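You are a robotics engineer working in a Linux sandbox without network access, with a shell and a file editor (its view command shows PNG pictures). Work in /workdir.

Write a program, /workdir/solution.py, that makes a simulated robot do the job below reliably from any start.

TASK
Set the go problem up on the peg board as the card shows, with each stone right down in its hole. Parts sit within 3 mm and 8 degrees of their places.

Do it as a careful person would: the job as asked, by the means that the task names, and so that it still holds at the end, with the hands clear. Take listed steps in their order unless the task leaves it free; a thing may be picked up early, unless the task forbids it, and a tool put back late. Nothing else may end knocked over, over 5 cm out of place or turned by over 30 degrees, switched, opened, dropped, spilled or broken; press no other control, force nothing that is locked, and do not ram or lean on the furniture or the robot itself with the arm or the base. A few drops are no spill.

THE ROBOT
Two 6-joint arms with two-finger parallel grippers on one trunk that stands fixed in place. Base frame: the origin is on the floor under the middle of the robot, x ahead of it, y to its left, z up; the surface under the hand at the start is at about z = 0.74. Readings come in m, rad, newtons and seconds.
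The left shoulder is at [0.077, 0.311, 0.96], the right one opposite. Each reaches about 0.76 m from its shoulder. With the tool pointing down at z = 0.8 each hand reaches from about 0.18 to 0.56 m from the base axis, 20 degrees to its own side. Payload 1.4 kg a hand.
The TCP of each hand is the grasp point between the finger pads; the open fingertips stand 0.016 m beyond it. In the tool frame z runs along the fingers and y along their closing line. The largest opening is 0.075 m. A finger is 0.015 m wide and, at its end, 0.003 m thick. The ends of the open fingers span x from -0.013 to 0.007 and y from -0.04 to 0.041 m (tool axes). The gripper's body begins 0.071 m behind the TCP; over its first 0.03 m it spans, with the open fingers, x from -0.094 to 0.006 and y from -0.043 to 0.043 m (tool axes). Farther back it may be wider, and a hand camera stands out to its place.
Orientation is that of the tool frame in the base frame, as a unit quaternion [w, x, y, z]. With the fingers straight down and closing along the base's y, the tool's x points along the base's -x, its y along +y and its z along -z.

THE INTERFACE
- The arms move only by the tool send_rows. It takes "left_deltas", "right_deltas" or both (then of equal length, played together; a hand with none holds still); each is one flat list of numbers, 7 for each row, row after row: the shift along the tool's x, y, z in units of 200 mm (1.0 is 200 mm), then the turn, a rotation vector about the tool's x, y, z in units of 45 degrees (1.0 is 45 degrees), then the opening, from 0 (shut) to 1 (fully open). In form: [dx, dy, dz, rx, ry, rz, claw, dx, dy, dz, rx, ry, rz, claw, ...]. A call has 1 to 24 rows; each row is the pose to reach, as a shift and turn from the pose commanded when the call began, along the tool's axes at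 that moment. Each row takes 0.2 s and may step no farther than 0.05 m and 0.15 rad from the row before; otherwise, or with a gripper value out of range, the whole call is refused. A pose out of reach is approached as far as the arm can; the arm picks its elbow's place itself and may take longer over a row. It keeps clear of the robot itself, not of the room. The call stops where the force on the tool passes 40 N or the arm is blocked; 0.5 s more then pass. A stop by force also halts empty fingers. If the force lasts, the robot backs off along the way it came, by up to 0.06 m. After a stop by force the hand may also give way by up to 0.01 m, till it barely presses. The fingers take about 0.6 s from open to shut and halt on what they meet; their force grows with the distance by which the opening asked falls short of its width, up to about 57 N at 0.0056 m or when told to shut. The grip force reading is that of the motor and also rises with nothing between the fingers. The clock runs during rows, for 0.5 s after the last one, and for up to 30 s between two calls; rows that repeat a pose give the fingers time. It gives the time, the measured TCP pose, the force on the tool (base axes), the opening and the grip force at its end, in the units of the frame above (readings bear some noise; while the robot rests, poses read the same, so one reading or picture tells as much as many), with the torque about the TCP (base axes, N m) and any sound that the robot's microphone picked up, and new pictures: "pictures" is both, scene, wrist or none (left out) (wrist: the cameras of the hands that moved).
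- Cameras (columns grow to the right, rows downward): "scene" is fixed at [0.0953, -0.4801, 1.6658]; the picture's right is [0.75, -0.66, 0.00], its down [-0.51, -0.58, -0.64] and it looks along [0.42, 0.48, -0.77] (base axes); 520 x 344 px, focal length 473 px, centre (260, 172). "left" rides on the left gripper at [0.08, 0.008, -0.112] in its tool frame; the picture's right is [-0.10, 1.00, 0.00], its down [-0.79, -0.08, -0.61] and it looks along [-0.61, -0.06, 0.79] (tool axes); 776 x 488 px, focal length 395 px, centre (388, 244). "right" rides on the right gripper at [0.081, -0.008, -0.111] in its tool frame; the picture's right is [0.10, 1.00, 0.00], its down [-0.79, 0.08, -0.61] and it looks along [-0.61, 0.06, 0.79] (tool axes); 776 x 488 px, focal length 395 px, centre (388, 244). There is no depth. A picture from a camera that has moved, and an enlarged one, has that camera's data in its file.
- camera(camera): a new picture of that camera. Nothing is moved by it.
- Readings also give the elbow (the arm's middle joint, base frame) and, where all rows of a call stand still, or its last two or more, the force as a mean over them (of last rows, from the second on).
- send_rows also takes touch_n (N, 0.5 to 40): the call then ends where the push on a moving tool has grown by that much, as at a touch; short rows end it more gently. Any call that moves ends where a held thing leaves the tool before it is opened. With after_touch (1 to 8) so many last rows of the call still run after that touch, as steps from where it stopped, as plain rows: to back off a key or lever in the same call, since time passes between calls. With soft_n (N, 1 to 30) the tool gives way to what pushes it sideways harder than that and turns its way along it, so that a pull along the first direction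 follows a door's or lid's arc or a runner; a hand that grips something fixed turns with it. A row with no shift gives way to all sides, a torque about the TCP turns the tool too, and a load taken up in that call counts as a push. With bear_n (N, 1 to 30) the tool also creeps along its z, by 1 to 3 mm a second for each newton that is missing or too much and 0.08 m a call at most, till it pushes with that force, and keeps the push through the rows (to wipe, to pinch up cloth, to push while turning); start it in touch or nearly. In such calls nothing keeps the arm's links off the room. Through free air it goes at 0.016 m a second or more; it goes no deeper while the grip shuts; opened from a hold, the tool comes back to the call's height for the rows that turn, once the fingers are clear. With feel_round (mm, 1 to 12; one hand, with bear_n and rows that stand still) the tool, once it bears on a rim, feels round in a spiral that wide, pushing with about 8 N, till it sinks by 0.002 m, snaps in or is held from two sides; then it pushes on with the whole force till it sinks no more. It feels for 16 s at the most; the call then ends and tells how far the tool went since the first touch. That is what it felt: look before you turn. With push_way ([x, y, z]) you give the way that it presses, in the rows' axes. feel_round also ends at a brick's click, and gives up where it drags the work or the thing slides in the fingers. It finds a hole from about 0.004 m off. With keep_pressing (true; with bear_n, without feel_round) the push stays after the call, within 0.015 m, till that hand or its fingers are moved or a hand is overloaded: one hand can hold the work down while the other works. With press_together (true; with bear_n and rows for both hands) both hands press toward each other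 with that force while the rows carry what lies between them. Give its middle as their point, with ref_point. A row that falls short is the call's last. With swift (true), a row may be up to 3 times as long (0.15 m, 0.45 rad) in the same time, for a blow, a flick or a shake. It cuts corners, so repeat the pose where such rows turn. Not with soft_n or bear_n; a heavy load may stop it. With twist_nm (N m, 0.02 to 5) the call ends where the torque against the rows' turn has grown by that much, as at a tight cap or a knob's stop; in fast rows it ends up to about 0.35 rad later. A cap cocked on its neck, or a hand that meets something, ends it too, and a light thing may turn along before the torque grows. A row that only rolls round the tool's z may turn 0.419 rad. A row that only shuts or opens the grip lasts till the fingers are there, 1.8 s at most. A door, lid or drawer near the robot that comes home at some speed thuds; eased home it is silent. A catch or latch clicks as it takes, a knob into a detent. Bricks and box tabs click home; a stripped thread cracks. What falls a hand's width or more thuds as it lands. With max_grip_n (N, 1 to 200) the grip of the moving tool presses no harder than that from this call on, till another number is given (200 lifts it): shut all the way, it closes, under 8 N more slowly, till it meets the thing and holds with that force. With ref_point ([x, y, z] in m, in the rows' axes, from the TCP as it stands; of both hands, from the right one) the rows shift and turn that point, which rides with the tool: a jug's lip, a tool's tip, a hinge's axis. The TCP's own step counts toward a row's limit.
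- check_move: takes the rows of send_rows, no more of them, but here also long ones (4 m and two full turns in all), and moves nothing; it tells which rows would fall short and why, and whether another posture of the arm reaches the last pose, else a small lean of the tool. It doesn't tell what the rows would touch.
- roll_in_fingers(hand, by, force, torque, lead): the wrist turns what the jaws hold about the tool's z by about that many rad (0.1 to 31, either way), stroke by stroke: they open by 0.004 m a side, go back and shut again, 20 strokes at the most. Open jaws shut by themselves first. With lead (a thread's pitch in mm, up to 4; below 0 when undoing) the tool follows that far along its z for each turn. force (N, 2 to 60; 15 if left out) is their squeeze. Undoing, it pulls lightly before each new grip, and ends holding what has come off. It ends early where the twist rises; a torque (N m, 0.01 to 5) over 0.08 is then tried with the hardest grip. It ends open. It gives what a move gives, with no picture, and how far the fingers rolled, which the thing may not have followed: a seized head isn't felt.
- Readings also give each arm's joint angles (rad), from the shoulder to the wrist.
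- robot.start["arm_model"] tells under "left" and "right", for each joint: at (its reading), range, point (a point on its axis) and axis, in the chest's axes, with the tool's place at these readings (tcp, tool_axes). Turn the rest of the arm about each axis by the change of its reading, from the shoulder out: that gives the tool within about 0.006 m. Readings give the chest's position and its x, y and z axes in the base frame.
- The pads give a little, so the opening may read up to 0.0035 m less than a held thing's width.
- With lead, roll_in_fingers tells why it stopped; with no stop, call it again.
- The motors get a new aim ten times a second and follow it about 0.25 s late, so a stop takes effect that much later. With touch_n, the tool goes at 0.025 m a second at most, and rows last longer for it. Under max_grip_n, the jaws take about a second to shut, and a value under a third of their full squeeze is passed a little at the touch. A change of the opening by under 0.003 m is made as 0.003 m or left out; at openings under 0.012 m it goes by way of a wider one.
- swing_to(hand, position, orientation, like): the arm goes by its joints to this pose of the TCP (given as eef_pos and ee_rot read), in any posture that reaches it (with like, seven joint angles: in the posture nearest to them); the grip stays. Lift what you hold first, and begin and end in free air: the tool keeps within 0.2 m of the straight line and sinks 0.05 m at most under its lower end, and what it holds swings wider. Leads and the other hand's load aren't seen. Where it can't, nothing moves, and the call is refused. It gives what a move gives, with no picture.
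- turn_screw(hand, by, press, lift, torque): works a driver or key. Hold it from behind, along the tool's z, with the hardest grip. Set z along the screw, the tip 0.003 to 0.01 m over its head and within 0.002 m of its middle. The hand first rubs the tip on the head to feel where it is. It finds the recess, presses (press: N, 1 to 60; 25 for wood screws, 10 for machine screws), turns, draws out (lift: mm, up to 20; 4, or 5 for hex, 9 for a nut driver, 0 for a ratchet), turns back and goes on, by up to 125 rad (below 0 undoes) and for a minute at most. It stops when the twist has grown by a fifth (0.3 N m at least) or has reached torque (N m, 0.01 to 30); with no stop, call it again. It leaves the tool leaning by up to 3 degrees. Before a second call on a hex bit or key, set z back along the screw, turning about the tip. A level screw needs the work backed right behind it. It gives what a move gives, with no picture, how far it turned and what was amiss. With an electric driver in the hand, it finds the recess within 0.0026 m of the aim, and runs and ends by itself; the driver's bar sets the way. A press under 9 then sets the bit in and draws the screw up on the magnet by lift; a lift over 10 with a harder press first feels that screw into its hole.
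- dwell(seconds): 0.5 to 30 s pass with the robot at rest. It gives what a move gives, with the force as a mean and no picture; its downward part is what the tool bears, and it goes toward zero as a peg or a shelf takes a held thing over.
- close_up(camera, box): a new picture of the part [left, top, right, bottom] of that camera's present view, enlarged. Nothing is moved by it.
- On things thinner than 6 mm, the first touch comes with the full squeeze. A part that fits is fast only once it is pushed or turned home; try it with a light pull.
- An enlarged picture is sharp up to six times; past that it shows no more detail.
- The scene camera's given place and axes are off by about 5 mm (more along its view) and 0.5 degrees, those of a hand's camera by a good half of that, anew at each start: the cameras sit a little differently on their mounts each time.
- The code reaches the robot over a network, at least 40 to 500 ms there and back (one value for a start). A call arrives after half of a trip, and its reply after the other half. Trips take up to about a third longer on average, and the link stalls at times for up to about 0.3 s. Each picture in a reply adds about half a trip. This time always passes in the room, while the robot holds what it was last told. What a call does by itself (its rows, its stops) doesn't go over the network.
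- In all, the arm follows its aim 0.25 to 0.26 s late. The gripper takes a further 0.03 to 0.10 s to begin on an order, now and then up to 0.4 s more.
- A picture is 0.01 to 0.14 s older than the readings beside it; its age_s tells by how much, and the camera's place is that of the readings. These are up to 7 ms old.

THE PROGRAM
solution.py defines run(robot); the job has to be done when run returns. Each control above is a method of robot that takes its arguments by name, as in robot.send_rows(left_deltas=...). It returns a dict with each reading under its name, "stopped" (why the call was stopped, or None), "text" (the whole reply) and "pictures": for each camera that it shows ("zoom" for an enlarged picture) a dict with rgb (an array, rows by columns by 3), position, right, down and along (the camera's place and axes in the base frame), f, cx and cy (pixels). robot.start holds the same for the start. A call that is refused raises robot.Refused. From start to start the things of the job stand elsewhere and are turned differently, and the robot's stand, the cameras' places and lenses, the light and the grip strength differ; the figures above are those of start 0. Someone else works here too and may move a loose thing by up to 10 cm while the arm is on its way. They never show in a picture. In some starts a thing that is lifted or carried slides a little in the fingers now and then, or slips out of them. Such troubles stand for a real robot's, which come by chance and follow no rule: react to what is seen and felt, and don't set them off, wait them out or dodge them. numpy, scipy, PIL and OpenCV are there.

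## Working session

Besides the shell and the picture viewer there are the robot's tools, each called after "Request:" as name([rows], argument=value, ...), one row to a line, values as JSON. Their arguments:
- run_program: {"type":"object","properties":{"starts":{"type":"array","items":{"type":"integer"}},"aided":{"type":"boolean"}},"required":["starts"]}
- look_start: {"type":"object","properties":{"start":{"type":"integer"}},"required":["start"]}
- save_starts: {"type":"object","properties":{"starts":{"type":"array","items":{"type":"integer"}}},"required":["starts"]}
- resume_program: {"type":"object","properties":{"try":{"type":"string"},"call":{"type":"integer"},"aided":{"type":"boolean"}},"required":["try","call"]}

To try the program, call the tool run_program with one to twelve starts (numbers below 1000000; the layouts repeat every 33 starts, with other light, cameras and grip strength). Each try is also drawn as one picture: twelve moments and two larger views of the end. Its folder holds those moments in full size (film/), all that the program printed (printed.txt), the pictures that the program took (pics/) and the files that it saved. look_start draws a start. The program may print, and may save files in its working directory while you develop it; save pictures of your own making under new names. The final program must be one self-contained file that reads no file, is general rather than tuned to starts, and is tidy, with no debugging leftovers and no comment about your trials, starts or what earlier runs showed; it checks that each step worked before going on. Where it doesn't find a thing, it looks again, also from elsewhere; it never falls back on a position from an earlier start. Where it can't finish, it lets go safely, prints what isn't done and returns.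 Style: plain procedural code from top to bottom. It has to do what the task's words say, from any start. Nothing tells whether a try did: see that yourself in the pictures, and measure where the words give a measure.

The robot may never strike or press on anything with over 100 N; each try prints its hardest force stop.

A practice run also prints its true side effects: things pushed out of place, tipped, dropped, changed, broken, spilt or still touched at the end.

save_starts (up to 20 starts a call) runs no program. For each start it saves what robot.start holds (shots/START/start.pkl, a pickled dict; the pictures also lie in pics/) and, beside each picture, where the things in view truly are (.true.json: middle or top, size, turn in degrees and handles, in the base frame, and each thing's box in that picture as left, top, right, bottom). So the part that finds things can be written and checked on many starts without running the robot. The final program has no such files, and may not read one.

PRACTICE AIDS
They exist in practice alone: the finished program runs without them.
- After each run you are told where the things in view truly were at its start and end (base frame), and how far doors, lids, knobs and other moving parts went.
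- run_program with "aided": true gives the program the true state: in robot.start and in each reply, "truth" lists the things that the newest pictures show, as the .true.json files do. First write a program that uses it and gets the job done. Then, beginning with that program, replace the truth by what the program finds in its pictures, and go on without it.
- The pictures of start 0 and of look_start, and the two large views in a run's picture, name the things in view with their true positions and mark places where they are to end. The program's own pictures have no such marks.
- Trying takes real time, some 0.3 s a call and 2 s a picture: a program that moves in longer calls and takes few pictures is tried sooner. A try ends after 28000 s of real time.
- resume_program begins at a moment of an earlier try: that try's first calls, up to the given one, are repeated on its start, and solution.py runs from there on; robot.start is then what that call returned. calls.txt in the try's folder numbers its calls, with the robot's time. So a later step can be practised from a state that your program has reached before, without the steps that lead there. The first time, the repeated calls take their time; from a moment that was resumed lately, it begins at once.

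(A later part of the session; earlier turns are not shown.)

```bash
cd /workdir; ls; ls dev; wc -l dev/p*.py; cat dev/build.sh
```

```text
__pycache__
dev
m0.png
m1.png
m2.png
montage.py
pics
runs
shots
solution.py
start0
v.png
v2.png
base0.py
build.sh
ds.py
e_bias.py
e_cover.py
e_depth0.py
e_held.py
e_insp.py
e_kin.py
e_kin2.py
e_lay.py
e_plan.py
e_pnp.py
e_pnp2.py
e_pnp3.py
e_pnp4.py
e_rack.py
e_rack2.py
e_resid.py
e_round.py
e_seated.py
e_sight.py
e_stone.py
e_survey.py
e_tilt.py
e_tilt2.py
e_why.py
ed.py
final_022.py
hook.py
inhand.pkl
kin0.py
mk_seated.py
mm.py
old013
old015
old018
old021
old023
p1.py
p2.py
p3.py
p4.py
p5.py
rec.py
refinds.pkl
rp009.py
sight_71.pkl
sight_73.pkl
sight_77.pkl
sight_84.pkl
sight_86.pkl
stat.sh
stone0.py
t_cal.py
t_rep.py
t_short.py
vis0.py
  262 dev/p1.py
  350 dev/p2.py
  345 dev/p3.py
  446 dev/p4.py
  403 dev/p5.py
 1806 total
#!/bin/sh
# dev build: with logging; "final": without
cd /workdir
if [ "$1" = final ]; then cat dev/p[1-5].py | grep -v '# DEV$' > solution.py; else cat dev/p[1-5].py $1 dev/hook.py > solution.py; fi
python3 -m py_compile solution.py && wc -l solution.py
```

```bash
cd /workdir; cat dev/p3.py
```

```text
# ---------------------------------------------------------------------------------------------- the card

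def card_lines(view, pose, reach):
    """The offsets from the card's grid lines to the dark lines in the picture."""
    along = grid(np.arange(-3.5, 4), range(-4, 5), [0]) * CARD_PITCH
    points = placed(pose, np.r_[along, along[:, [1, 0, 2]]])
    ways = np.repeat(pose[1].T[:2], len(along), axis=0)
    pixels = project(view, points)
    normals = unit(project(view, points + MM * ways) - pixels)[:, ::-1] * [1, -1]
    line = pixels[:, None] + normals[:, None] * np.linspace(-reach, reach, 2 * int(reach) + 5)[:, None]
    left, middle, right = (sample(blurred(view["light"], 1.0), line + k * normals[:, None]) for k in (-4, 0, 4))
    offsets, depth = strongest(np.minimum(left, right) - middle, reach)
    return points, normals, offsets, np.minimum(depth / 0.06, 1) * in_picture(view, pixels)


def read_card(arm, view):
    """Finds the card behind the board. Returns the colour, or None, of each point of its diagram that shows."""
    rim = np.array([(a, b, 0) for t in np.linspace(-0.85, 0.85, 9) for a, b in ((1, t), (t, 1), (t, -1))])
    places = WORLD["board"][0] * [1, 1, 0] + grid(np.arange(0.12, 0.45, 0.008), np.arange(-0.15, 0.25, 0.005), [CARD_Z])
    wood, best = blurred(view["wood"], 1.5), (0.03, None)
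    for heading in np.arange(-18, 19, 3) * DEG:
        R = about(2, heading) @ about(1, -CARD_SLOPE)
        inner, outer = (sample(wood, project(view, places[:, None] + rim @ R.T * (CARD_PANEL + k * MM))) for k in (-5, 5))
        score = np.clip(inner - outer, -0.15, 0.15).mean(1)
        best = max(best, (score.max(), (places[score.argmax()], R)), key=lambda entry: entry[0])
    if best[1] is None:
        return {}
    zoom = close_up(arm, view, best[1][0], 0.62)
    scale = zoom["f"] * MM / local(zoom["pose"], best[1][0])[2]
    pose = fit_body([zoom], best[1], card_lines, [20 * MM] * 3 + [3 * DEG] * 3, np.array([10, 8, 5, 3, 2]) * scale)
    points, _, offsets, weights = card_lines(zoom, pose, 4)
    missing = in_picture(zoom, project(zoom, points)) - weights * (np.abs(offsets) < 2)
    if missing.reshape(2, 8, 9).sum(1).max() > 4 or weights.mean() < 0.5:
        return {}
    WORLD["card"] = pose
    nodes = grid(range(-4, 5), range(-4, 5), [0])
    discs, cells = (project(zoom, placed(pose, (nodes[:, None] + grid([-k, k], [-k, k], [0])) * CARD_PITCH)) for k in (0.16, 0.5))
    shown = in_picture(zoom, cells).all(1)
    light, wood = (np.median(sample(blurred(zoom[key], 2), discs), 1) - np.median(sample(blurred(zoom[key], 2), cells), 1)
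                   for key in ("light", "wood"))
    kinds = {"black": light < -0.6, "white": (light > 0) & (wood < -0.12), None: (np.abs(light) < 0.3) & (np.abs(wood) < 0.08)}
    return {(int(4 - y), int(x + 4)): kind for kind, fits in kinds.items() for x, y, _ in nodes[fits & shown]}


# --------------------------------------------------------------------------------------------- the racks

def solids():
    """The boxes of the robot's stand, the board, the card and the racks, each with its pose."""
    bodies = [((np.zeros(3), np.eye(3)), STAND_BOXES), (WORLD["board"], BOARD_BOXES), (WORLD["card"], CARD_BOXES)]
    bodies += [(rack, RACK_BOXES) for rack in WORLD["racks"]]
    return [(pose, box) for pose, boxes in bodies if pose is not None for box in boxes]


def unblocked(eyes, points):
    """Which lines of sight pass all solids."""
    clear = np.ones(len(points), bool)
    for pose, box in solids():
        t = (box[:, None] - local(pose, points)) / ((eyes - points) @ pose[1] + 1e-9)
        clear &= np.maximum(t.min(0).max(-1), 0.005) > np.minimum(t.max(0).min(-1), 1)
    return clear


def in_sight(view, points):
    return in_picture(view, project(view, points)) & unblocked(view["pose"][0], points)


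def level(points):
    """The height of what a stone would lie on at these places."""
    z = np.full(len(points), TABLE_Z)
    for pose, box in [(WORLD["board"], BOARD_BOXES[0])] + [(rack, RACK_BOXES[0]) for rack in WORLD["racks"]]:
        z[(np.abs(local(pose, points)[:, :2]) < box[1, :2]).all(1)] = pose[0][2]
    return z


def rack_edges(view, pose, reach):
    """The offsets from a rack's outline to where the wood ends in the picture."""
    corners = [placed(pose, box_corners(box)) for box in RACK_BOXES]
    outlines = [hull_outline(view, part, 4 * MM) for part in corners]
    points, normals = (np.concatenate(part) for part in zip(*outlines))
    pixels = project(view, points)
    covered = 1 - view["free"]
    for part in corners + [placed(WORLD["board"], box_corners(BOARD_BOXES[0]))]:
        paint_hull(covered, view, part, 1)
    offsets, contrast = strongest(-across(view["wood"], pixels, normals, reach, 1.5), reach)
    clear = (sample(covered, pixels + 3 * normals, 1) == 0) & in_picture(view, pixels)
    return points, normals, offsets, np.minimum(contrast / 0.12, 1) * clear


def find_racks(views):
    """The poses of the racks that the views show: rectangles of wood with none round them."""
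    WORLD["racks"] = []
    xs, ys = np.arange(0.18, 0.8, 2 * MM), np.arange(-0.6, 0.6, 2 * MM)
    places = grid(xs, ys, [RACK_Z])
    wooden, shown = np.zeros((2, len(places)), np.float32)
    for view in views:
        steep = np.flatnonzero(unit(view["pose"][0] - places)[:, 2] > 0.5)
        seen = steep[in_sight(view, places[steep] - 3 * MM * UP)]
        wooden[seen] += sample(view["wood"], project(view, places[seen])) > WOODEN
        shown[seen] += 1
    share = (wooden / np.maximum(shown, 1)).reshape(len(xs), len(ys))
    offsets, turns, scores = grid(range(-60, 61), range(-60, 61), [0]) * 2 * MM, about(2, np.arange(0, 180, 3) * DEG), []
    for R in turns:
        beyond = (np.abs(offsets @ R) - RACK_BOXES[0][1])[:, :2].max(1).reshape(121, 121)
        inside, around = beyond < 0, (beyond > 0) & (beyond < 20 * MM)
        scores.append(cv2.filter2D(share, -1, inside / inside.sum() - 0.5 * around / around.sum()))
    best, racks = np.max(scores, axis=0), []
    log('rack peaks',np.sort(best[best == cv2.dilate(best, np.ones((81, 81)))])[::-1][:4])  # DEV
    for k in np.flatnonzero((best == cv2.dilate(best, np.ones((81, 81)))) & (best > 0.5)):
        pose = places[k], turns[np.argmax([score.flat[k] for score in scores])]
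        near = [view for view in views if np.linalg.norm(view["pose"][0] - pose[0]) < 0.45]
        racks.append(fit_body(near, pose, rack_edges, [10 * MM, 10 * MM, 1e-6, 1e-6, 1e-6, 5 * DEG], (12, 8, 5, 4)))
    return racks


# -------------------------------------------------------------------------------------------- the stones

def with_axis(centre, axis):
    """A stone's pose; its z runs from the peg to the head."""
    side = unit(np.cross(UP, axis) + [0, 1e-6, 0])
    return centre, np.array([np.cross(side, axis), side, axis]).T


def tilt_of(pose):
    return np.arccos(np.clip(pose[1][2, 2], -1, 1))


def resting_height(tilt):
    """How high a stone's middle is over what it lies on."""
    profile = np.r_[HEAD, PEG]
    return (profile[:, 0] * np.sin(tilt) - profile[:, 1] * np.cos(tilt)).max()


def profile_edges(profile, eye, spacing):
    """The visible edges of a convex body of revolution, in its own frame: points, tangents and weights."""
    distance, bearing = np.hypot(eye[0], eye[1]), np.arctan2(eye[1], eye[0])
    steps = np.diff(profile, axis=0)
    normals = unit(steps[:, ::-1] * [1, -1])
    # A band of the surface faces the eye where the cosine of the angle round the axis is above its limit.
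    limits = ((normals * profile[:-1]).sum(1) - normals[:, 1] * eye[2]) / np.maximum(normals[:, 0] * distance, 1e-9)
    edges = []
    for k, (radius, height) in enumerate(profile[1:-1], 1):
        count = int(2 * np.pi * radius / spacing)
        for angle in (np.arange(count) + 0.5) * 2 * np.pi / count:
            facing = int(np.cos(angle) > limits[k - 1]) + int(np.cos(angle) > limits[k])
            sharp = normals[k - 1] @ normals[k] < 0.82
            if facing == 1 or facing == 2 and sharp:
                edges.append((radius, height, angle, 0, 0, 1, 1 if facing == 1 else 0.45))
    for k in np.flatnonzero(np.abs(limits) < 1):
        count = int(np.linalg.norm(steps[k]) * distance / np.linalg.norm(eye) / spacing + 0.5)
        edges += [(*(profile[k] + steps[k] * (i + 0.5) / count), side * np.arccos(limits[k]), *steps[k], 0, 1)
                  for i in range(count) for side in (-1, 1)]
    radius, height, angle, outward, upward, around, weights = np.array(edges).reshape(-1, 7).T
    cos, sin = np.cos(angle + bearing), np.sin(angle + bearing)
    tangents = unit(np.c_[outward * cos - around * sin, outward * sin + around * cos, upward])
    return np.c_[radius * cos, radius * sin, height], tangents, weights


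def stone_outline(view, pose, spacing):
    """The points on a stone's edges that the camera sees, their normals in the picture and their weights."""
    eye, parts = local(pose, view["pose"][0]), []
    for profile, other in ((HEAD, PEG), (PEG, HEAD)):
        points, tangents, weights = profile_edges(profile, eye, spacing)
        toward = points[:, None] + unit(eye - points)[:, None] * np.arange(0.5, 20, 0.7)[:, None] * MM
        wall = other[other[:, 0] > 0]
        hidden = (np.hypot(toward[..., 0], toward[..., 1]) < np.interp(toward[..., 2], wall[:, 1], wall[:, 0], 0, 0)).any(1)
        parts.append(np.c_[points, tangents, weights][~hidden])
    parts = np.concatenate(parts)
    points = placed(pose, parts[:, :3])
    normals = unit(project(view, points + 0.1 * MM * parts[:, 3:6] @ pose[1].T) - project(view, points))[:, ::-1] * [1, -1]
    return points, normals, parts[:, 6] * in_sight(view, points)


def edge_strength(view, pixels, normals):
    """How clearly, from 0 to 1, the picture has an edge with these normals at these pixels."""
    if "slopes" not in view:
        sigma = np.clip(view["f"] / 1100, 0.7, 1.5)
        both = blurred(view["rgb"] * view["balance"] @ np.float32([[1 / 3, 1], [1 / 3, 0], [1 / 3, -1]]), sigma)
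        brightness = blurred(both[..., 0], 7 * sigma)[..., None] + 8
        view["slopes"] = np.dstack(np.gradient(both, axis=(1, 0))) * np.float32(2.5 * np.hypot(sigma, 0.8)) / brightness
    slopes = sample(view["slopes"], pixels)
    x, y = slopes[..., :2], slopes[..., 2:]
    normal, running = (np.linalg.norm(a * x + b * y, axis=-1) for a, b in
                         ((normals[..., :1], normals[..., 1:]), (normals[..., 1:], -normals[..., :1])))
    clear = np.maximum(normal - 1.5 * running, 0)
    return clear / (clear + 0.07)


def stone_edges(view, pose, reach):
    """The offsets from a stone's outline to the edges in the picture."""
    points, normals, weights = stone_outline(view, pose, 0.7 * MM)
    line = project(view, points)[:, None] + normals[:, None] * np.linspace(-reach, reach, 2 * int(reach) + 5)[:, None]
    strength = edge_strength(view, line, normals[:, None])
    offsets, peak = strongest((strength / (1 - strength)) ** 0.7, reach)
    return points, normals, offsets, weights * np.minimum(peak, 1.5) ** 2 / 2


def stone_match(view, pose):
    """How much of a stone's outline lies on edges, less a share for all that should, and how much should."""
    points, normals, weights = stone_outline(view, pose, 0.7 * MM)
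    slack = max(0.15 * MM * pixels_per_metre(view, pose[0]), 0.5)
    line = project(view, points)[:, None] + normals[:, None] * np.array([-slack, 0, slack])[:, None]
    return weights @ (edge_strength(view, line, normals[:, None]).max(1) - 0.3), weights.sum()


def pixels_per_metre(view, point):
    return view["f"] / local(view["pose"], point)[2]


def slide_outline(view, pose, reach):
    """Slides a stone across the line of sight to where its outline fits roughly. Returns the fit and the new middle."""
    scale = pixels_per_metre(view, pose[0]) * 0.5 * MM
    if "patch" not in view or np.abs((project(view, pose[0]) - view["patch"][0]) / scale - 80).max() > 30:
        corner = project(view, pose[0]) - 80 * scale
        pixels = corner + grid(range(320), range(320)).reshape(320, 320, 2) * scale / 2
        ways = np.arange(8) * np.pi / 8
        maps = [edge_strength(view, pixels, np.array([np.cos(way), np.sin(way)])).astype(np.float32) for way in ways]
        view["patch"] = corner, scale, np.array([blurred(cv2.dilate(m, np.ones((5, 5))), 2)[::2, ::2] for m in maps])
    corner, scale, maps = view["patch"]
    points, normals, weights = stone_outline(view, pose, 1.5 * MM)
    shifts = grid(*[range(-int(reach / 0.5 / MM), int(reach / 0.5 / MM) + 1)] * 2).astype(int)
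    cells = np.clip(np.round((project(view, points) - corner) / scale).astype(int)[:, None] + shifts, 0, 159)
    ways = np.round(np.arctan2(normals[:, 1], normals[:, 0]) * 8 / np.pi).astype(int) % 8
    fits = weights @ (maps[ways[:, None], cells[..., 0], cells[..., 1]] - 0.35)
    ray = rays(view, project(view, pose[0]) + shifts[fits.argmax()] * scale)
    return fits.max(), view["pose"][0] + ray * local(view["pose"], pose[0])[2]


def fit_stone(view, pose, shift, twist, slack, expected=None):
    """Fits a stone to one view, from within about the slack. It may well be off by that shift and twist."""
    reaches = np.maximum(np.array([1, 0.7, 0.5, 0.35, 0.3]) * slack * pixels_per_metre(view, pose[0]), 1.5)
    return fit_body([view], pose, stone_edges, [*np.broadcast_to(shift, 3), twist, twist, twist], reaches, expected=expected)


def all_axes(count):
    heights, angles = 1 - 2 * np.arange(count) / (count - 1), np.arange(count) * np.pi * (3 - 5 ** 0.5)
    return np.c_[np.sqrt(1 - heights ** 2) * np.cos(angles), np.sqrt(1 - heights ** 2) * np.sin(angles), heights]


def all_holes():
    """The mouths of the holes in the board and the racks, and for those of the board their column and row."""
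    holes = [(column, row) for column in range(9) for row in range(9)]
    mouths = [hole_place(hole) for hole in holes] + [mouth for rack in WORLD["racks"] for mouth in placed(rack, RACK_HOLES)]
    return np.array(mouths), holes + [None] * (len(mouths) - len(holes))


def nearest_hole(place):
    mouths, holes = all_holes()
    k = np.linalg.norm((mouths - place)[:, :2], axis=1).argmin()
    return mouths[k], holes[k]


def colour_of(views, centre):
    """Black or white, by the head's brightness against its surroundings."""
    angles = np.arange(24) * np.pi / 12
    ratios = []
    for view in views:
        circle = np.c_[np.cos(angles), np.sin(angles), 0 * angles] @ view["pose"][1].T * MM
        inside, outside = (np.concatenate([centre + radius * circle for radius in radii]) for radii in ((2, 4, 6), (13, 17)))
        inside, outside = inside[in_sight(view, inside)], outside[in_picture(view, project(view, outside))]
        if len(inside) > 30 and len(outside) > 8:
            head, ground = (np.median(sample(view["light"], project(view, points))) for points in (inside, outside))
            ratios.append(head - ground)
    return None if not ratios else "black" if np.median(ratios) < -0.35 else "white"


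def resting_stone(views, place):
    """How a stone near the place lies, from several close views. Returns its pose and how well it matches."""
    floors = set(level(place + grid([-0.005, 0.005], [-0.005, 0.005], [0])))
    ways = [(axis, floor + resting_height(np.arccos(axis[2]))) for floor in floors for axis in all_axes(260)]
    if max(floors) > TABLE_Z:
        ways += [(axis, max(floors) + height * MM) for axis in all_axes(260)[:8] for height in (5, 9, 12)]
    guesses = []
    for axis, height in ways:
        fit, middle = slide_outline(views[0], with_axis(at_height(views[0], project(views[0], place), height), axis), 7 * MM)
        middle = at_height(views[0], project(views[0], middle), height)
        others = [slide_outline(view, with_axis(middle, axis), 3 * MM) for view in views[1:]]
        guesses.append((fit + sum(other[0] for other in others), axis, [middle] + [other[1] for other in others]))
    results = []
    for _ in range(5):
        _, axis, middles = max(guesses, key=lambda guess: guess[0])
        guesses = [guess for guess in guesses
                   if guess[1] @ axis < np.cos(22 * DEG) or abs(guess[2][0][2] - middles[0][2]) > 13 * MM]
        pose = with_axis(middles[0], axis)
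        for slack in (1.5 * MM, 0.8 * MM):
            middles = [fit_stone(view, (middle, pose[1]), 1.5 * MM, 3 * DEG, slack)[0] for view, middle in zip(views, middles)]
            together = [shifted(view, pose[0] - middle) for view, middle in zip(views, middles)]
            reach = slack * pixels_per_metre(views[0], pose[0])
            pose = fit_body(together, pose, stone_edges, [0.1 * MM] * 3 + [10 * DEG] * 3, reach * np.array([1, 0.7, 0.5]))
        fit, size = np.sum([stone_match(view, pose) for view in together], axis=0)
        rests = np.abs(RESTING_TILTS - tilt_of(pose)).min() < 6 * DEG
        results.append((fit + 4 * rests, fit / max(size, 60), with_axis(crossing(views, middles), pose[1][:, 2])))
    _, match, pose = max(results, key=lambda result: result[0])
    return pose, match


def crossing(views, points):
    """The place that best fits points which each view knows well across its line of sight and less well along it."""
    ways = [unit(point - view["pose"][0]) for view, point in zip(views, points)]
    trust = [np.eye(3) - 0.8 * np.outer(way, way) for way in ways]
    return np.linalg.solve(sum(trust), sum(A @ point for A, point in zip(trust, points)))


def blob_scores(view, places):
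    """How much it looks like a stone's head at these places (no wood inside, an edge all round), and which show whole."""
    ray = unit(places - view["pose"][0])
    side = unit(np.cross(ray, view["pose"][1][:, 1]))
    middles = project(view, places)
    a, b = (project(view, places + MM * way) - middles for way in (side, np.cross(ray, side)))
    angles = np.arange(14)[:, None] * np.pi / 7
    spokes = a[:, None] * np.cos(angles) + b[:, None] * np.sin(angles)
    colour = blurred(np.dstack([view["light"], 1.5 * view["wood"], view["free"]]), 0.7)
    rings = np.array([sample(colour, middles[:, None] + radius * spokes) for radius in (4, 6.5, 9, 11.5, 14)])
    steps = np.linalg.norm(np.diff(rings[..., :2], axis=0), axis=-1)
    edges = np.maximum(steps[1:3].max(0) - 0.5 * np.minimum(steps[0], steps[3]), 0)
    edges = np.sort(edges / (edges + 0.1), axis=1)[:, :10].mean(1)
    return edges * (rings[0, ..., 1].mean(1) < 1.5 * WOODEN), rings[:4, ..., 2].min(axis=(0, 2)) > 0.9


def sight_quality(view, places):
    """How well the view shows these places, from 0 to 2: near and from above is best."""
    toward = view["pose"][0] - places
    quality = np.clip(toward[:, 2] / (toward ** 2).sum(1) - 1.6, 0, 2)
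    quality[quality > 0] *= in_sight(view, places[quality > 0])
    return quality


def stone_places(views):
    """Where the views suggest a stone, and how clearly, the clearest first."""
    xs, ys = np.arange(0.18, 0.78, 2 * MM), np.arange(-0.62, 0.62, 2 * MM)
    places = grid(xs, ys, [0])
    floor = level(places)
    places[:, 2] = floor + np.where(floor > TABLE_Z, 8, 13) * MM
    sums, weights = np.zeros((2, len(xs), len(ys)), np.float32)
    for view in views:
        quality = sight_quality(view, places)
        scores, whole = np.zeros((2, len(places)), np.float32)
        scores[quality > 0], whole[quality > 0] = blob_scores(view, places[quality > 0])
        scores, weight = (scores * whole).reshape(sums.shape), (whole * quality).reshape(sums.shape)
        sums += weight * blurred(cv2.dilate(scores, np.ones((3, 3))), 0.7)
        weights += weight
    scores = sums / (weights + 0.2)
    peaks = np.flatnonzero((scores == cv2.dilate(scores, np.ones((13, 13)))) & (scores > 0.3))
    return [(places[k], scores.flat[k]) for k in peaks[np.argsort(-scores.flat[peaks])]]
```

```bash
cd /workdir; cat dev/p4.py
```

```text
# ----------------------------------------------------------------------------------------- keeping clear

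def gripper_points():
    """Points on the shut gripper's surface in the tool frame, and which way each moves as it opens."""
    points = []
    for z in np.r_[16, 14.8, np.arange(12, -9, -3), np.arange(-12, -58, -7.5)] * MM:
        back, front, inner, outer = (np.interp(-z, -FINGER[:, 0], FINGER[:, k]) for k in range(1, 5))
        points.append(grid(np.linspace(back, front, 6), [-outer, -inner - 1e-6, inner + 1e-6, outer], [z]))
    fingers = np.concatenate(points)
    rest = np.r_[grid(np.linspace(-94, 6, 7), np.linspace(-56, 56, 7), [-57, -100]) * MM,
                 [0.085, 0, -0.12] + 0.03 * all_axes(30), WRIST + 0.05 * all_axes(20)]
    return np.r_[fingers, rest], np.r_[np.sign(fingers) * [0, 0.5, 0], 0 * rest]


def clearances(poses, gaps, but=None):
    """For tool poses, how far the gripper stays from the table, from each box and from each stone."""
    shut, opens = gripper_points()
    points = poses[0][:, None] + (shut + np.reshape(gaps, (-1, 1, 1)) * opens) @ poses[1].transpose(0, 2, 1)
    distances = [points[..., 2] - TABLE_Z]
    for pose, box in solids():
        beyond = np.abs(local(pose, points) - box.mean(0)) - np.ptp(box, axis=0) / 2
        distances.append(np.linalg.norm(np.maximum(beyond, 0), axis=-1) + np.minimum(beyond.max(-1), 0))
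    for stone in WORLD["stones"]:
        if stone is not but and np.linalg.norm(poses[0] - stone["pose"][0], axis=1).min() < 0.17:
            for along, radius in [(0, 9.8)] if stone["seated"] else [(0, 9.8), (-9, 3.5), (-13.5, 3.2)]:
                off = points - placed(stone["pose"], along * MM * UP)
                distances.append(np.sqrt(off[..., 0] ** 2 + off[..., 1] ** 2 + np.maximum(off[..., 2], 0) ** 2) - radius * MM)
    doubt = 0.04 * np.maximum(np.linalg.norm(shut - FINGER[0, 0] * UP, axis=1) - 0.015, 0)
    return np.array([(distance - doubt).min(1) for distance in distances])


def reach_costs(arm, poses):
    """The cost of taking up tool poses and rising from them: high with the arm nearly stretched, infinite out of reach."""
    above = poses[0] + np.maximum(CARRY_Z + 0.03 - poses[0][:, 2:], 0) * UP, poses[1]
    q = np.stack([motor_joints(arm, poses), motor_joints(arm, above)])
    room, elbow = joint_room(arm, q).min(0), q[..., 2].min(0)
    costs = 3 * np.maximum(0.4 - room, 0) ** 2 + 25 * np.maximum(EASY_ELBOW - elbow, 0) ** 2
    return np.where((room > 0.06) & (elbow > LEAST_ELBOW), costs, np.inf)


def best_pose(arm, poses, costs, gaps, but=None):
    """The least cost among the tool poses that the arm reaches and that keep clear, and that pose's number."""
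    costs, gaps = costs + reach_costs(arm, poses), np.broadcast_to(gaps, len(poses[0]))
    order, best = np.argsort(costs), (np.inf, None)
    for first in range(0, len(order), 40):
        part = order[first:first + 40]
        part = part[costs[part] < best[0] - 0.03]
        if not len(part):
            break
        room = clearances((poses[0][part], poses[1][part]), gaps[part], but)
        total = costs[part] + np.where(room.min(0) > 0, (np.maximum(1 - room / (4 * MM), 0) ** 3).sum(0), np.inf)
        if total.min() < best[0]:
            best = total.min(), part[total.argmin()]
    return best


def height_over_things(arm, q):
    """How far the lowest point of the gripper, or of the stone in it, is over the height for travelling."""
    points = gripper_points()[0]
    if arm["held"]:
        points = np.r_[points, placed(arm["held"]["pose"], np.r_[9.8 * MM * all_axes(20), [-PEG_TIP * UP]])]
    p, R = true_pose(arm, q)
    return (p[..., 2:] + R[..., 2, :] @ points.T).min(-1) - CARRY_Z


def lifted(arm, q, by):
    """The joint angles with the shoulder turned so that the tool rises by about so much."""
    reach = np.linalg.norm((true_pose(arm, q)[0] - arm["base"])[:, :2], axis=1)
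    return q - np.outer(by / reach, [0, 1, 0, 0, 0, 0])


def straight(arm, q, shift):
    """Waypoints that shift the tool along a straight line; where a joint meets its limit, they still keep the line's height."""
    p, R = true_pose(arm, q)
    line = p + np.linspace(0, 1, int(np.linalg.norm(shift) / (8 * MM)) + 2)[1:, None] * shift
    path = np.clip(motor_joints(arm, (line, R)), JOINT_MIN, JOINT_MAX)
    for _ in range(3):
        path = lifted(arm, path, (line - true_pose(arm, path)[0])[:, 2])
    return list(path)


def rise(arm, q):
    return straight(arm, q, max(-height_over_things(arm, q), 0) * UP)


def travel(arm, goal, opening=None):
    """Goes up, over everything on the table and down to the joint angles, arriving from the usual side."""
    up, down = rise(arm, arm["aim"]), rise(arm, goal - RUN_UP)[::-1]
    for via in ([], [np.r_[(up[-1][0] + goal[0]) / 2, PARKED[1:]]]):
        corners = [up[-1], *via, down[0]]
        path = np.concatenate([np.linspace(a, b, int(np.abs(b - a).max() / 0.1) + 2)[1:] for a, b in zip(corners, corners[1:])])
        for _ in range(3):
            path = lifted(arm, path, np.maximum(-height_over_things(arm, path), 0))
        if len(path) < 3 or clearances(true_pose(arm, path[:-1]), arm["opening"]).min() > 3 * MM:
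            break
    if height_over_things(arm, arm["aim"]) < -2 * MM:
        move(arm, up, 0.012)
    descent = path_rows(dict(arm, aim=path[-1]), down[1:] + [goal - RUN_UP] * 2 + [goal] * 2, 0.012)
    send(arm, path_rows(arm, path, 0.045) + descent, opening)


def come_down(arm, goal, height):
    """Goes to so high over nearby joint angles, arriving from the usual side, and straight down to them."""
    way = straight(arm, goal, height * UP)[::-1] + [goal]
    rows = path_rows(arm, [way[0] - RUN_UP] * 2 + way[:1], 0.008) + path_rows(dict(arm, aim=way[0]), way[1:], 0.005)
    send(arm, rows + rows[-1:])


def sink(arm, depth):
    """Lowers the aim by the depth. Returns by how much the hand fell short of that."""
    before = hand_pose(arm)[0][2]
    move(arm, straight(arm, arm["aim"], -depth * UP), 0.002)
    log('sink %.1f short %.1f'%(depth/MM,(hand_pose(arm)[0][2]-before+depth)/MM),'F',arm['force'])  # DEV
    return hand_pose(arm)[0][2] - (before - depth)


def park(arm):
    if np.abs(arm["aim"] - PARKED * [arm["side"], 1, 1, 1, 1, 1]).max() > 0.01:
        travel(arm, PARKED * [arm["side"], 1, 1, 1, 1, 1])


def use(arm):
    """Gets the other arm out of this one's way."""
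    for other in ARMS.values():
        if other is not arm:
            park(other)
    return arm


# -------------------------------------------------------------------------------------------- viewpoints

def viewpoints(arm, point, distances):
    """Tool poses that show the point above the fingertips, and their lines of sight."""
    heading, slant, distance = grid(np.arange(0, 360, 15) * DEG, np.arange(-20, 46, 8) * DEG, distances).T
    R = tool_turn(heading, slant)
    sight = R @ arm["mount"][1] @ unit(np.array([0, -0.27, 1]))
    poses = point - distance[:, None] * sight - R @ arm["mount"][0], R
    high = height_over_things(arm, motor_joints(arm, poses)) > -8 * MM
    return (poses[0][high], R[high]), sight[high]


def view_of(arm, point, distances, costs):
    """Looks at the point from the reachable viewpoint of least costs(lines of sight). Returns None if there is none."""
    poses, sights = viewpoints(arm, point, distances)
    detour = 0.05 * np.abs(motor_joints(arm, poses) - arm["aim"]).max(1)
    k = best_pose(arm, poses, costs(sights) + detour, IDLE_OPENING)[1]
    if k is None:
        return None
    travel(use(arm), motor_joints(arm, (poses[0][k], poses[1][k])), IDLE_OPENING)
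    return look(arm)


def look_over(arm, place, heading, slant, opening=None):
    """Looks with the tool at the place, or as near to it as the arm gets."""
    pose = np.array(place), tool_turn(heading * DEG * arm["side"], slant * DEG)
    while reach_costs(arm, (pose[0][None], pose[1][None]))[0] > 1.5 and np.linalg.norm((arm["base"] - pose[0])[:2]) > 0.25:
        pose[0][:2] += 0.01 * unit((arm["base"] - pose[0])[:2])
    travel(use(arm), motor_joints(arm, pose), opening)
    return look(arm)


def locate_board(arm):
    """Looks where the board stands now, till two views agree."""
    found = []
    for x, y, z, heading, slant in OVERVIEWS:
        seen = look_over(arm, WORLD["board"][0] + [x, y * arm["side"], z], heading, slant).get("board")
        if seen is None:
            continue
        for other in found:
            if not apart(seen, other, seen[0]):
                board = (seen[0] + other[0]) / 2, (seen[1] + other[1]) / 2
                marks = np.array([hole_place((0, 0)), hole_place((4, 4))])
                shifts = placed(board, local(WORLD["board"], marks)) - marks
                log('board off',shifts.ravel()/MM)  # DEV
                if np.linalg.norm(shifts[:, :2], axis=1).max() > 5 * MM:
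                    move_board(board)
                return
        found.append(seen)
    raise Trouble("the board was not found")


def nearer_arms(point):
    return sorted(ARMS.values(), key=lambda arm: np.linalg.norm(arm["base"] - point))


def new_stone(colour, pose):
    """A stone at rest: in a hole if it is seen there, else on what lies under it."""
    mouth, hole = nearest_hole(pose[0])
    if tilt_of(pose) < 8 * DEG and np.linalg.norm((pose[0] - mouth)[:2]) < 6 * MM and pose[0][2] < mouth[2] + SEATED + 3 * MM:
        return {"colour": colour, "pose": (mouth + SEATED * UP, np.eye(3)), "seated": True, "hole": hole, "checked": False}
    height = level(pose[0][None])[0] + resting_height(tilt_of(pose))
    if abs(pose[0][2] - height) < 5 * MM and (height < BOARD_Z or tilt_of(pose) > 30 * DEG):
        pose = np.r_[pose[0][:2], height], pose[1]
    return {"colour": colour, "pose": pose, "seated": False, "hole": None, "checked": False}


def inspect(place):
    """Looks closely at the place from three sides. Returns the stone that is there, or None."""
    arm, views = nearer_arms(place)[0], []
    around = place + 6 * MM * all_axes(12) * [1, 1, 0.5]

    def costs(sights):
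        hidden = 1 - np.mean([unblocked(point - 0.2 * sights, np.tile(point, (len(sights), 1))) for point in around], axis=0)
        alike = [sights @ unit(place - view["pose"][0]) for view in views] or [-sights[:, 2]]
        return 3 * hidden + 2 * (np.max(alike, axis=0) if views else -alike[0]) + 4 * np.maximum(sights[:, 2] + 0.68, 0)

    for _ in range(3):
        view = view_of(arm, place, [0.19, 0.22, 0.27], costs)
        if view is None:
            return None
        views.append(close_up(arm, view, place, 0.09))
    pose, match = resting_stone(views, place)
    colour = colour_of(views, pose[0])
    log('inspect',place,'->',colour,pose[0],'tilt %.0f match %.2f'%(tilt_of(pose)/DEG,match),LAST[0])  # DEV
    return new_stone(colour, pose) if match > 0.26 and colour else None


def seated_stone(views, place):
    """The stone that sits in a rack at this place, if the wide views show it clearly so; else None."""
    mouth, on_board = nearest_hole(place)
    pose = mouth + SEATED * UP, np.eye(3)
    if on_board or np.linalg.norm((pose[0] - place)[:2]) > 7 * MM or failures_at(pose[0]):
        return None
    views = [view for view in views if in_sight(view, pose[0] + 10 * MM * all_axes(12) * [1, 1, 0.3]).all()]
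    views = sorted(views, key=lambda view: np.linalg.norm(view["pose"][0] - pose[0]))[:3]
    matches = []
    for view in views:
        found = fit_stone(view, (slide_outline(view, pose, 5 * MM)[1], pose[1]), 0.3 * MM, 0.01 * DEG, MM)
        matches.append(np.divide(*stone_match(view, found)))
    colour = colour_of(views, pose[0])
    return new_stone(colour, pose) if colour and max(matches) > 0.37 else None


def lacking():
    """Whether fewer stones of a colour are known than the problem has."""
    known, wanted = [stone["colour"] for stone in WORLD["stones"]], list(WORLD["wanted"].values())
    return any(known.count(colour) < wanted.count(colour) for colour in wanted)


def look_round(widely):
    """Views that together show the work place, from other sides each time; widely, all of the table within reach."""
    near, far, aside = (0.26, 0.72, 0.56) if widely else (0.3, 0.66, 0.42)
    xs, ys = np.arange(near, far + MM, 0.015), np.arange(-aside, aside + MM, 0.015) + WORLD["board"][0][1]
    places = grid(xs, ys, [BOARD_Z + 5 * MM])
    lean = about(2, 2.4 * WORLD["surveys"]) @ [0.25 * (WORLD["surveys"] > 0), 0, -1]
    WORLD["surveys"] += 1
    views, lack = [], unblocked(places + UP, places) * 1.0
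    for arm in list(ARMS.values())[::-1]:
        own = places[:, 1] * arm["side"] >= 0
        while (lack * own).max() > 0:
            target = places[np.where(lack * own > 0, cv2.blur(lack.reshape(len(xs), -1), (9, 9)).ravel(), -1).argmax()]
            view = view_of(arm, target, [0.27, 0.3], lambda sights: -sights @ lean)
            lack[np.linalg.norm(places - target, axis=1) < 0.025] = 0
            if view:
                views.append(view)
                lack = np.maximum(lack - sight_quality(view, places) * blob_scores(view, places)[1], 0)
    log('look_round',len(views))  # DEV
    return views


def survey(effort):
    """Notes the board, the racks and the stones afresh. With more effort it looks farther and at fainter hints."""
    locate_board(ARMS["right"])
    views = look_round(effort > 0)
    WORLD["racks"] = find_racks(views)
    hints = stone_places(views)
    doubtful = [place for place, score in hints if score > (0.47, 0.47, 0.41, 0.36)[min(effort, 3)]][:30]
    before, WORLD["stones"] = WORLD["stones"], []
    for stone in before:
        if any(np.linalg.norm((stone["pose"][0] - place)[:2]) < 6 * MM and score > 0.4 for place, score in hints):
            note(stone)
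        else:
            doubtful.append(stone["pose"][0])
    for place in doubtful:
        if not is_known(place):
            note(seated_stone(views, place))
    log('survey',effort,'racks',[r[0] for r in WORLD['racks']],'known',len(WORLD['stones']),'open',[p[:2] for p in doubtful if not is_known(p)])  # DEV
    for place in doubtful:
        on_board = np.abs(local(WORLD["board"], place)[:2]).max() < BOARD_BOXES[0][1, 0]
        if not is_known(place) and (on_board or lacking()):
            note(inspect(place))


def is_known(place):
    return any(np.linalg.norm((stone["pose"][0] - place)[:2]) < 11 * MM for stone in WORLD["stones"])


def forget(stone):
    WORLD["stones"] = [other for other in WORLD["stones"] if other is not stone]


def note(stone):
    """Adds a stone to the known ones, in the place of any that was thought to be there."""
    if stone:
        others = [known for known in WORLD["stones"] if np.linalg.norm(known["pose"][0] - stone["pose"][0]) > 11 * MM]
        WORLD["stones"] = others + [stone]


# ---------------------------------------------------------------------------------------------- planning

def lean_in_hand(held):
    """The slant that the tool has when the stone in it is upright, and how askew the stone is between the fingers."""
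    axis = held[1][:, 2]
    return np.arctan2(-axis[0], -axis[2]), abs(np.arcsin(axis[1]))


def hold_point(lean):
    """Where the stone's middle should be in the tool frame: deep enough, yet so that the fingertips clear the board."""
    x = 1.5 * MM * np.clip(lean / (20 * DEG), -1, 1)
    depth = (SEATED - 1.3 * MM - (5.6 * MM - np.abs(x)) * np.abs(np.sin(lean))) / np.maximum(np.cos(lean), 0.1)
    upright = np.abs(lean) < 43 * DEG
    return np.stack([x * upright, 0 * x, FINGER[0, 0] - np.where(upright, depth, 5 * MM)], -1)


def holding(stones, held):
    """The tool poses that put the held stone at these poses."""
    R = stones[1] @ held[1].T
    return stones[0] - R @ held[0], R


def holes_in_view(arm, poses):
    """How many free holes the hand's camera sees well from a little above these tool poses."""
    mouths = all_holes()[0][:81]
    mouths = mouths[cKDTree([stone["pose"][0] for stone in WORLD["stones"]] + [np.zeros(3)]).query(mouths)[0] > 15 * MM]
    eyes = poses[0] + 15 * MM * UP + poses[1] @ arm["mount"][0]
    seen = (mouths - eyes[:, None]) @ poses[1] @ arm["mount"][1]
    pixels = project(dict(arm["lens"], pose=(np.zeros(3), np.eye(3))), seen)
    return ((sample(arm["free"], pixels) > 0) & (np.linalg.norm(seen, axis=-1) < 0.26)).sum(1)


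def plan_setting(arm, held, hole, but=None, variety=0.0):
    """The cost of setting a stone, held so, in the hole, and the stone's pose and the opening to let it go with."""
    spin, gaps, short = grid(np.arange(0, 360, 7.5) * DEG, [26 * MM, 22 * MM], [0, 2.5 * MM, 5 * MM]).T
    stones = hole_place(hole) + (SEATED + short[:, None]) * UP, WORLD["board"][1] @ about(2, spin)
    poses = holding(stones, held)
    costs = 0.1 * np.maximum(20 - holes_in_view(arm, poses), 0) + 0.15 * (gaps < 25 * MM) + short / (3 * MM)
    cost, k = best_pose(arm, poses, costs + variety * np.repeat(RANDOM.random(48), 6), gaps, but)
    return (cost, None, None) if k is None else (cost, (stones[0][k], stones[1][k]), gaps[k])


def spare_holes():
    """Free holes that the problem leaves empty, those first that both arms reach best."""
    used = np.array([hole_place(hole) for hole in WORLD["wanted"]] + [stone["pose"][0] for stone in WORLD["stones"]])
    mouths, holes = all_holes()
    room = cKDTree(used).query(mouths[:81])[0]
    far = np.max([np.linalg.norm((mouths[:81] - arm["base"])[:, :2], axis=1) for arm in ARMS.values()], axis=0)
    return [holes[k] for k in np.argsort(far + 0.04 * (room < 35 * MM)) if room[k] > 27 * MM]


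def free_spots():
    """Places to lay a stone on, on the table and between the board's holes, well away from everything else."""
    table = grid(np.arange(0.28, 0.56, 0.04), np.arange(-0.48, 0.5, 0.04), [TABLE_Z])
    edge = np.min([(np.abs(local(pose, table) - box.mean(0)) - np.ptp(box, axis=0) / 2)[:, :2].max(1)
                   for pose, box in solids()], axis=0)
    spots = np.r_[table[edge > 0.045], placed(WORLD["board"], grid(np.arange(-3.5, 2), np.arange(-3.5, 4), [0]) * PITCH)]
    stones = [stone["pose"][0] for stone in WORLD["stones"]] + [np.zeros(3)]
    return spots[cKDTree(stones).query(spots)[0] > 0.05]


def plan_laying(arm, held):
    """A pose to lay the held stone down in: as near upright as can be, and handy for the next grip."""
    azimuth, way, spin = grid(np.arange(0, 360, 15) * DEG, range(3), np.arange(0, 360, 10) * DEG).T
    steady = about(2, azimuth) @ about(1, LAYING_TILTS[way.astype(int)]) @ about(2, spin)
    anyhow = tool_turn(*grid(np.arange(0, 360, 30) * DEG, np.arange(-30, 31, 15) * DEG).T) @ held[1]
    R, costs = np.r_[steady, anyhow], np.r_[np.array([0, 1, 1.2])[way.astype(int)], np.full(len(anyhow), 4)]
    tool = R @ held[1].T
    costs += 0.2 * (np.arccos(np.clip(-tool[:, 2, 2], -1, 1)) / (35 * DEG)) ** 4 + 6 * tool[:, 2, 1] ** 2
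    R, costs, spots = R[costs < 4.5], costs[costs < 4.5], free_spots()
    k, spot = grid(range(len(R)), range(len(spots))).astype(int).T
    heights = np.array([resting_height(tilt) for tilt in np.arccos(np.clip(R[:, 2, 2], -1, 1))])
    stones = spots[spot] + heights[k, None] * UP, R[k]
    next_turn = tool_turn(np.arctan2(R[k, 1, 2], R[k, 0, 2]), -33 * DEG)
    again = stones[0] - next_turn @ hold_point(25 * DEG), next_turn
    costs = costs[k] + np.minimum(np.min([reach_costs(each, again) for each in ARMS.values()], axis=0), 2)
    costs += np.linalg.norm(stones[0] - [0.38, 0.1 * arm["side"], TABLE_Z], axis=1) + 0.05 * RANDOM.random(len(k))
    best = np.inf, None
    for _ in range(12):
        cost, n = best_pose(arm, holding(stones, held), costs, 28 * MM)
        if n is None:
            break
        cramped = clearances((again[0][n:n + 1] + 3 * MM * UP, again[1][n:n + 1]), 32 * MM).min() < 2 * MM
        best = min(best, (cost + 2 * cramped, (stones[0][n], stones[1][n])), key=lambda plan: plan[0])
        if not cramped:
            break
        costs[(spot == spot[n]) & (stones[1][:, :, 2] @ stones[1][n, :, 2] > 0.85)] = np.inf
    if best[1] is None:
        raise Trouble("there is no free place to lay a stone down")
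    return best[1]


def plan_pressing(arm, stone):
    """The tool's pose with the edge of the shut fingertips on top of a seated stone."""
    heading, slant = grid(np.arange(0, 360, 15) * DEG, np.arange(10, 41, 10) * DEG).T
    R = tool_turn(heading, slant)
    poses = stone["pose"][0] + HEAD[-1, 1] * UP - R @ [4 * MM, 0, FINGER[0, 0]], R
    costs = 0.3 * slant + 0.1 * np.maximum(20 - holes_in_view(arm, poses), 0) + 0.1 * RANDOM.random(len(R))
    k = best_pose(arm, poses, costs, 0.0, stone)[1]
    if k is None:
        raise Trouble(f"the stone at {hole_name(stone['hole'])} is out of reach")
    return poses[0][k], R[k]


def failures_at(place):
    return sum(np.linalg.norm(failed - place) < 15 * MM for failed in WORLD["failures"])


def plan_grip(arm, stone, hole):
    """The best grip on a stone that is bound for the hole: its cost, the tool's pose in the stone's frame, the opening."""
    pose = stone["pose"]
    leans = np.arange(-177.5, 180, 5) * DEG
    steps = np.select([np.abs(leans) < 93 * DEG, np.abs(leans) < 159 * DEG], [2.0, 3.0], 4.0) + 0.4 * (np.abs(leans) > 126 * DEG)
    if stone["seated"]:
        steps[:] = np.inf
    for k in np.flatnonzero((leans > (0 if stone["seated"] else LEAST_LEAN)) & (leans < 43 * DEG)):
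        held = inverse((-tool_turn(0, leans[k]) @ hold_point(leans[k]), tool_turn(0, leans[k])))
        onward = min(plan_setting(arm, held, hole, stone)[0], np.inf if stone["hole"] else 1.2)
        steps[k] = min(steps[k], onward + 0.25 * ((leans[k] - 22 * DEG) / (20 * DEG)) ** 2)
    # Square grips, across the head's straight side.
    spin, k, gaps, higher = grid(np.arange(0, 360, 10) * DEG, range(len(leans)), [26 * MM, 22 * MM], [0, 2 * MM]).T
    k = k.astype(int)
    R, holds = tool_turn(spin, leans[k]), hold_point(leans[k]) + higher[:, None] * UP
    costs = steps[k] + 0.3 * (gaps < 25 * MM) + np.where(holds[:, 2] > 14.9 * MM, np.inf, 0.3 * (higher > 0))
    # Rough grips from any side, only to move the stone to free table.
    if not stone["seated"]:
        heading, slant, margin, depth = grid(np.arange(0, 360, 10) * DEG, np.arange(-10, 41, 10) * DEG,
                                             [7 * MM, 3 * MM], [6 * MM, 3 * MM]).T
        rough = pose[1].T @ tool_turn(heading, slant)
        profile, along = np.r_[HEAD, PEG], rough[:, 2:, 1]
        left, right = ((profile[:, 0] * np.sqrt(1 - along ** 2) + side * profile[:, 1] * along).max(1) for side in (1, -1))
        R, gaps = np.r_[R, rough], np.r_[gaps, left + right + margin]
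        holds = np.r_[holds, np.c_[0 * depth, (right - left) / 2, FINGER[0, 0] - depth]]
        costs = np.r_[costs, 4.9 + 0.3 * (margin < 5 * MM) + 0.3 * (depth < 5 * MM)]
    offsets = -np.einsum("nij,nj->ni", R, holds)
    p, tool = placed(pose, offsets), pose[1] @ R
    slant = np.arccos(np.clip(-tool[:, 2, 2], -1, 1))
    from_above = (slant < 46 * DEG) & (np.abs(tool[:, 2, 1]) < 0.4)
    costs += np.where(from_above, 0.15 * (slant / (35 * DEG)) ** 4 + 3 * tool[:, 2, 1] ** 2, np.inf)
    for height, weight in ((0.04, 2.5), (0, 0.5)):
        eyes = p + height * UP + tool @ arm["mount"][0]
        shown = [unblocked(eyes, np.tile(point, (len(p), 1))) for point in pose[0] + all_axes(8) * [6 * MM, 6 * MM, 3 * MM]]
        costs += weight * (1 - np.mean(shown, axis=0)) ** 2
    variety = (0.05 + failures_at(pose[0])) * np.tile(RANDOM.random(61), len(p))[:len(p)]
    cost, k = best_pose(arm, (p, tool), costs + variety, gaps, stone)
    return (cost, None, None) if k is None else (cost, (offsets[k], R[k]), gaps[k])
```

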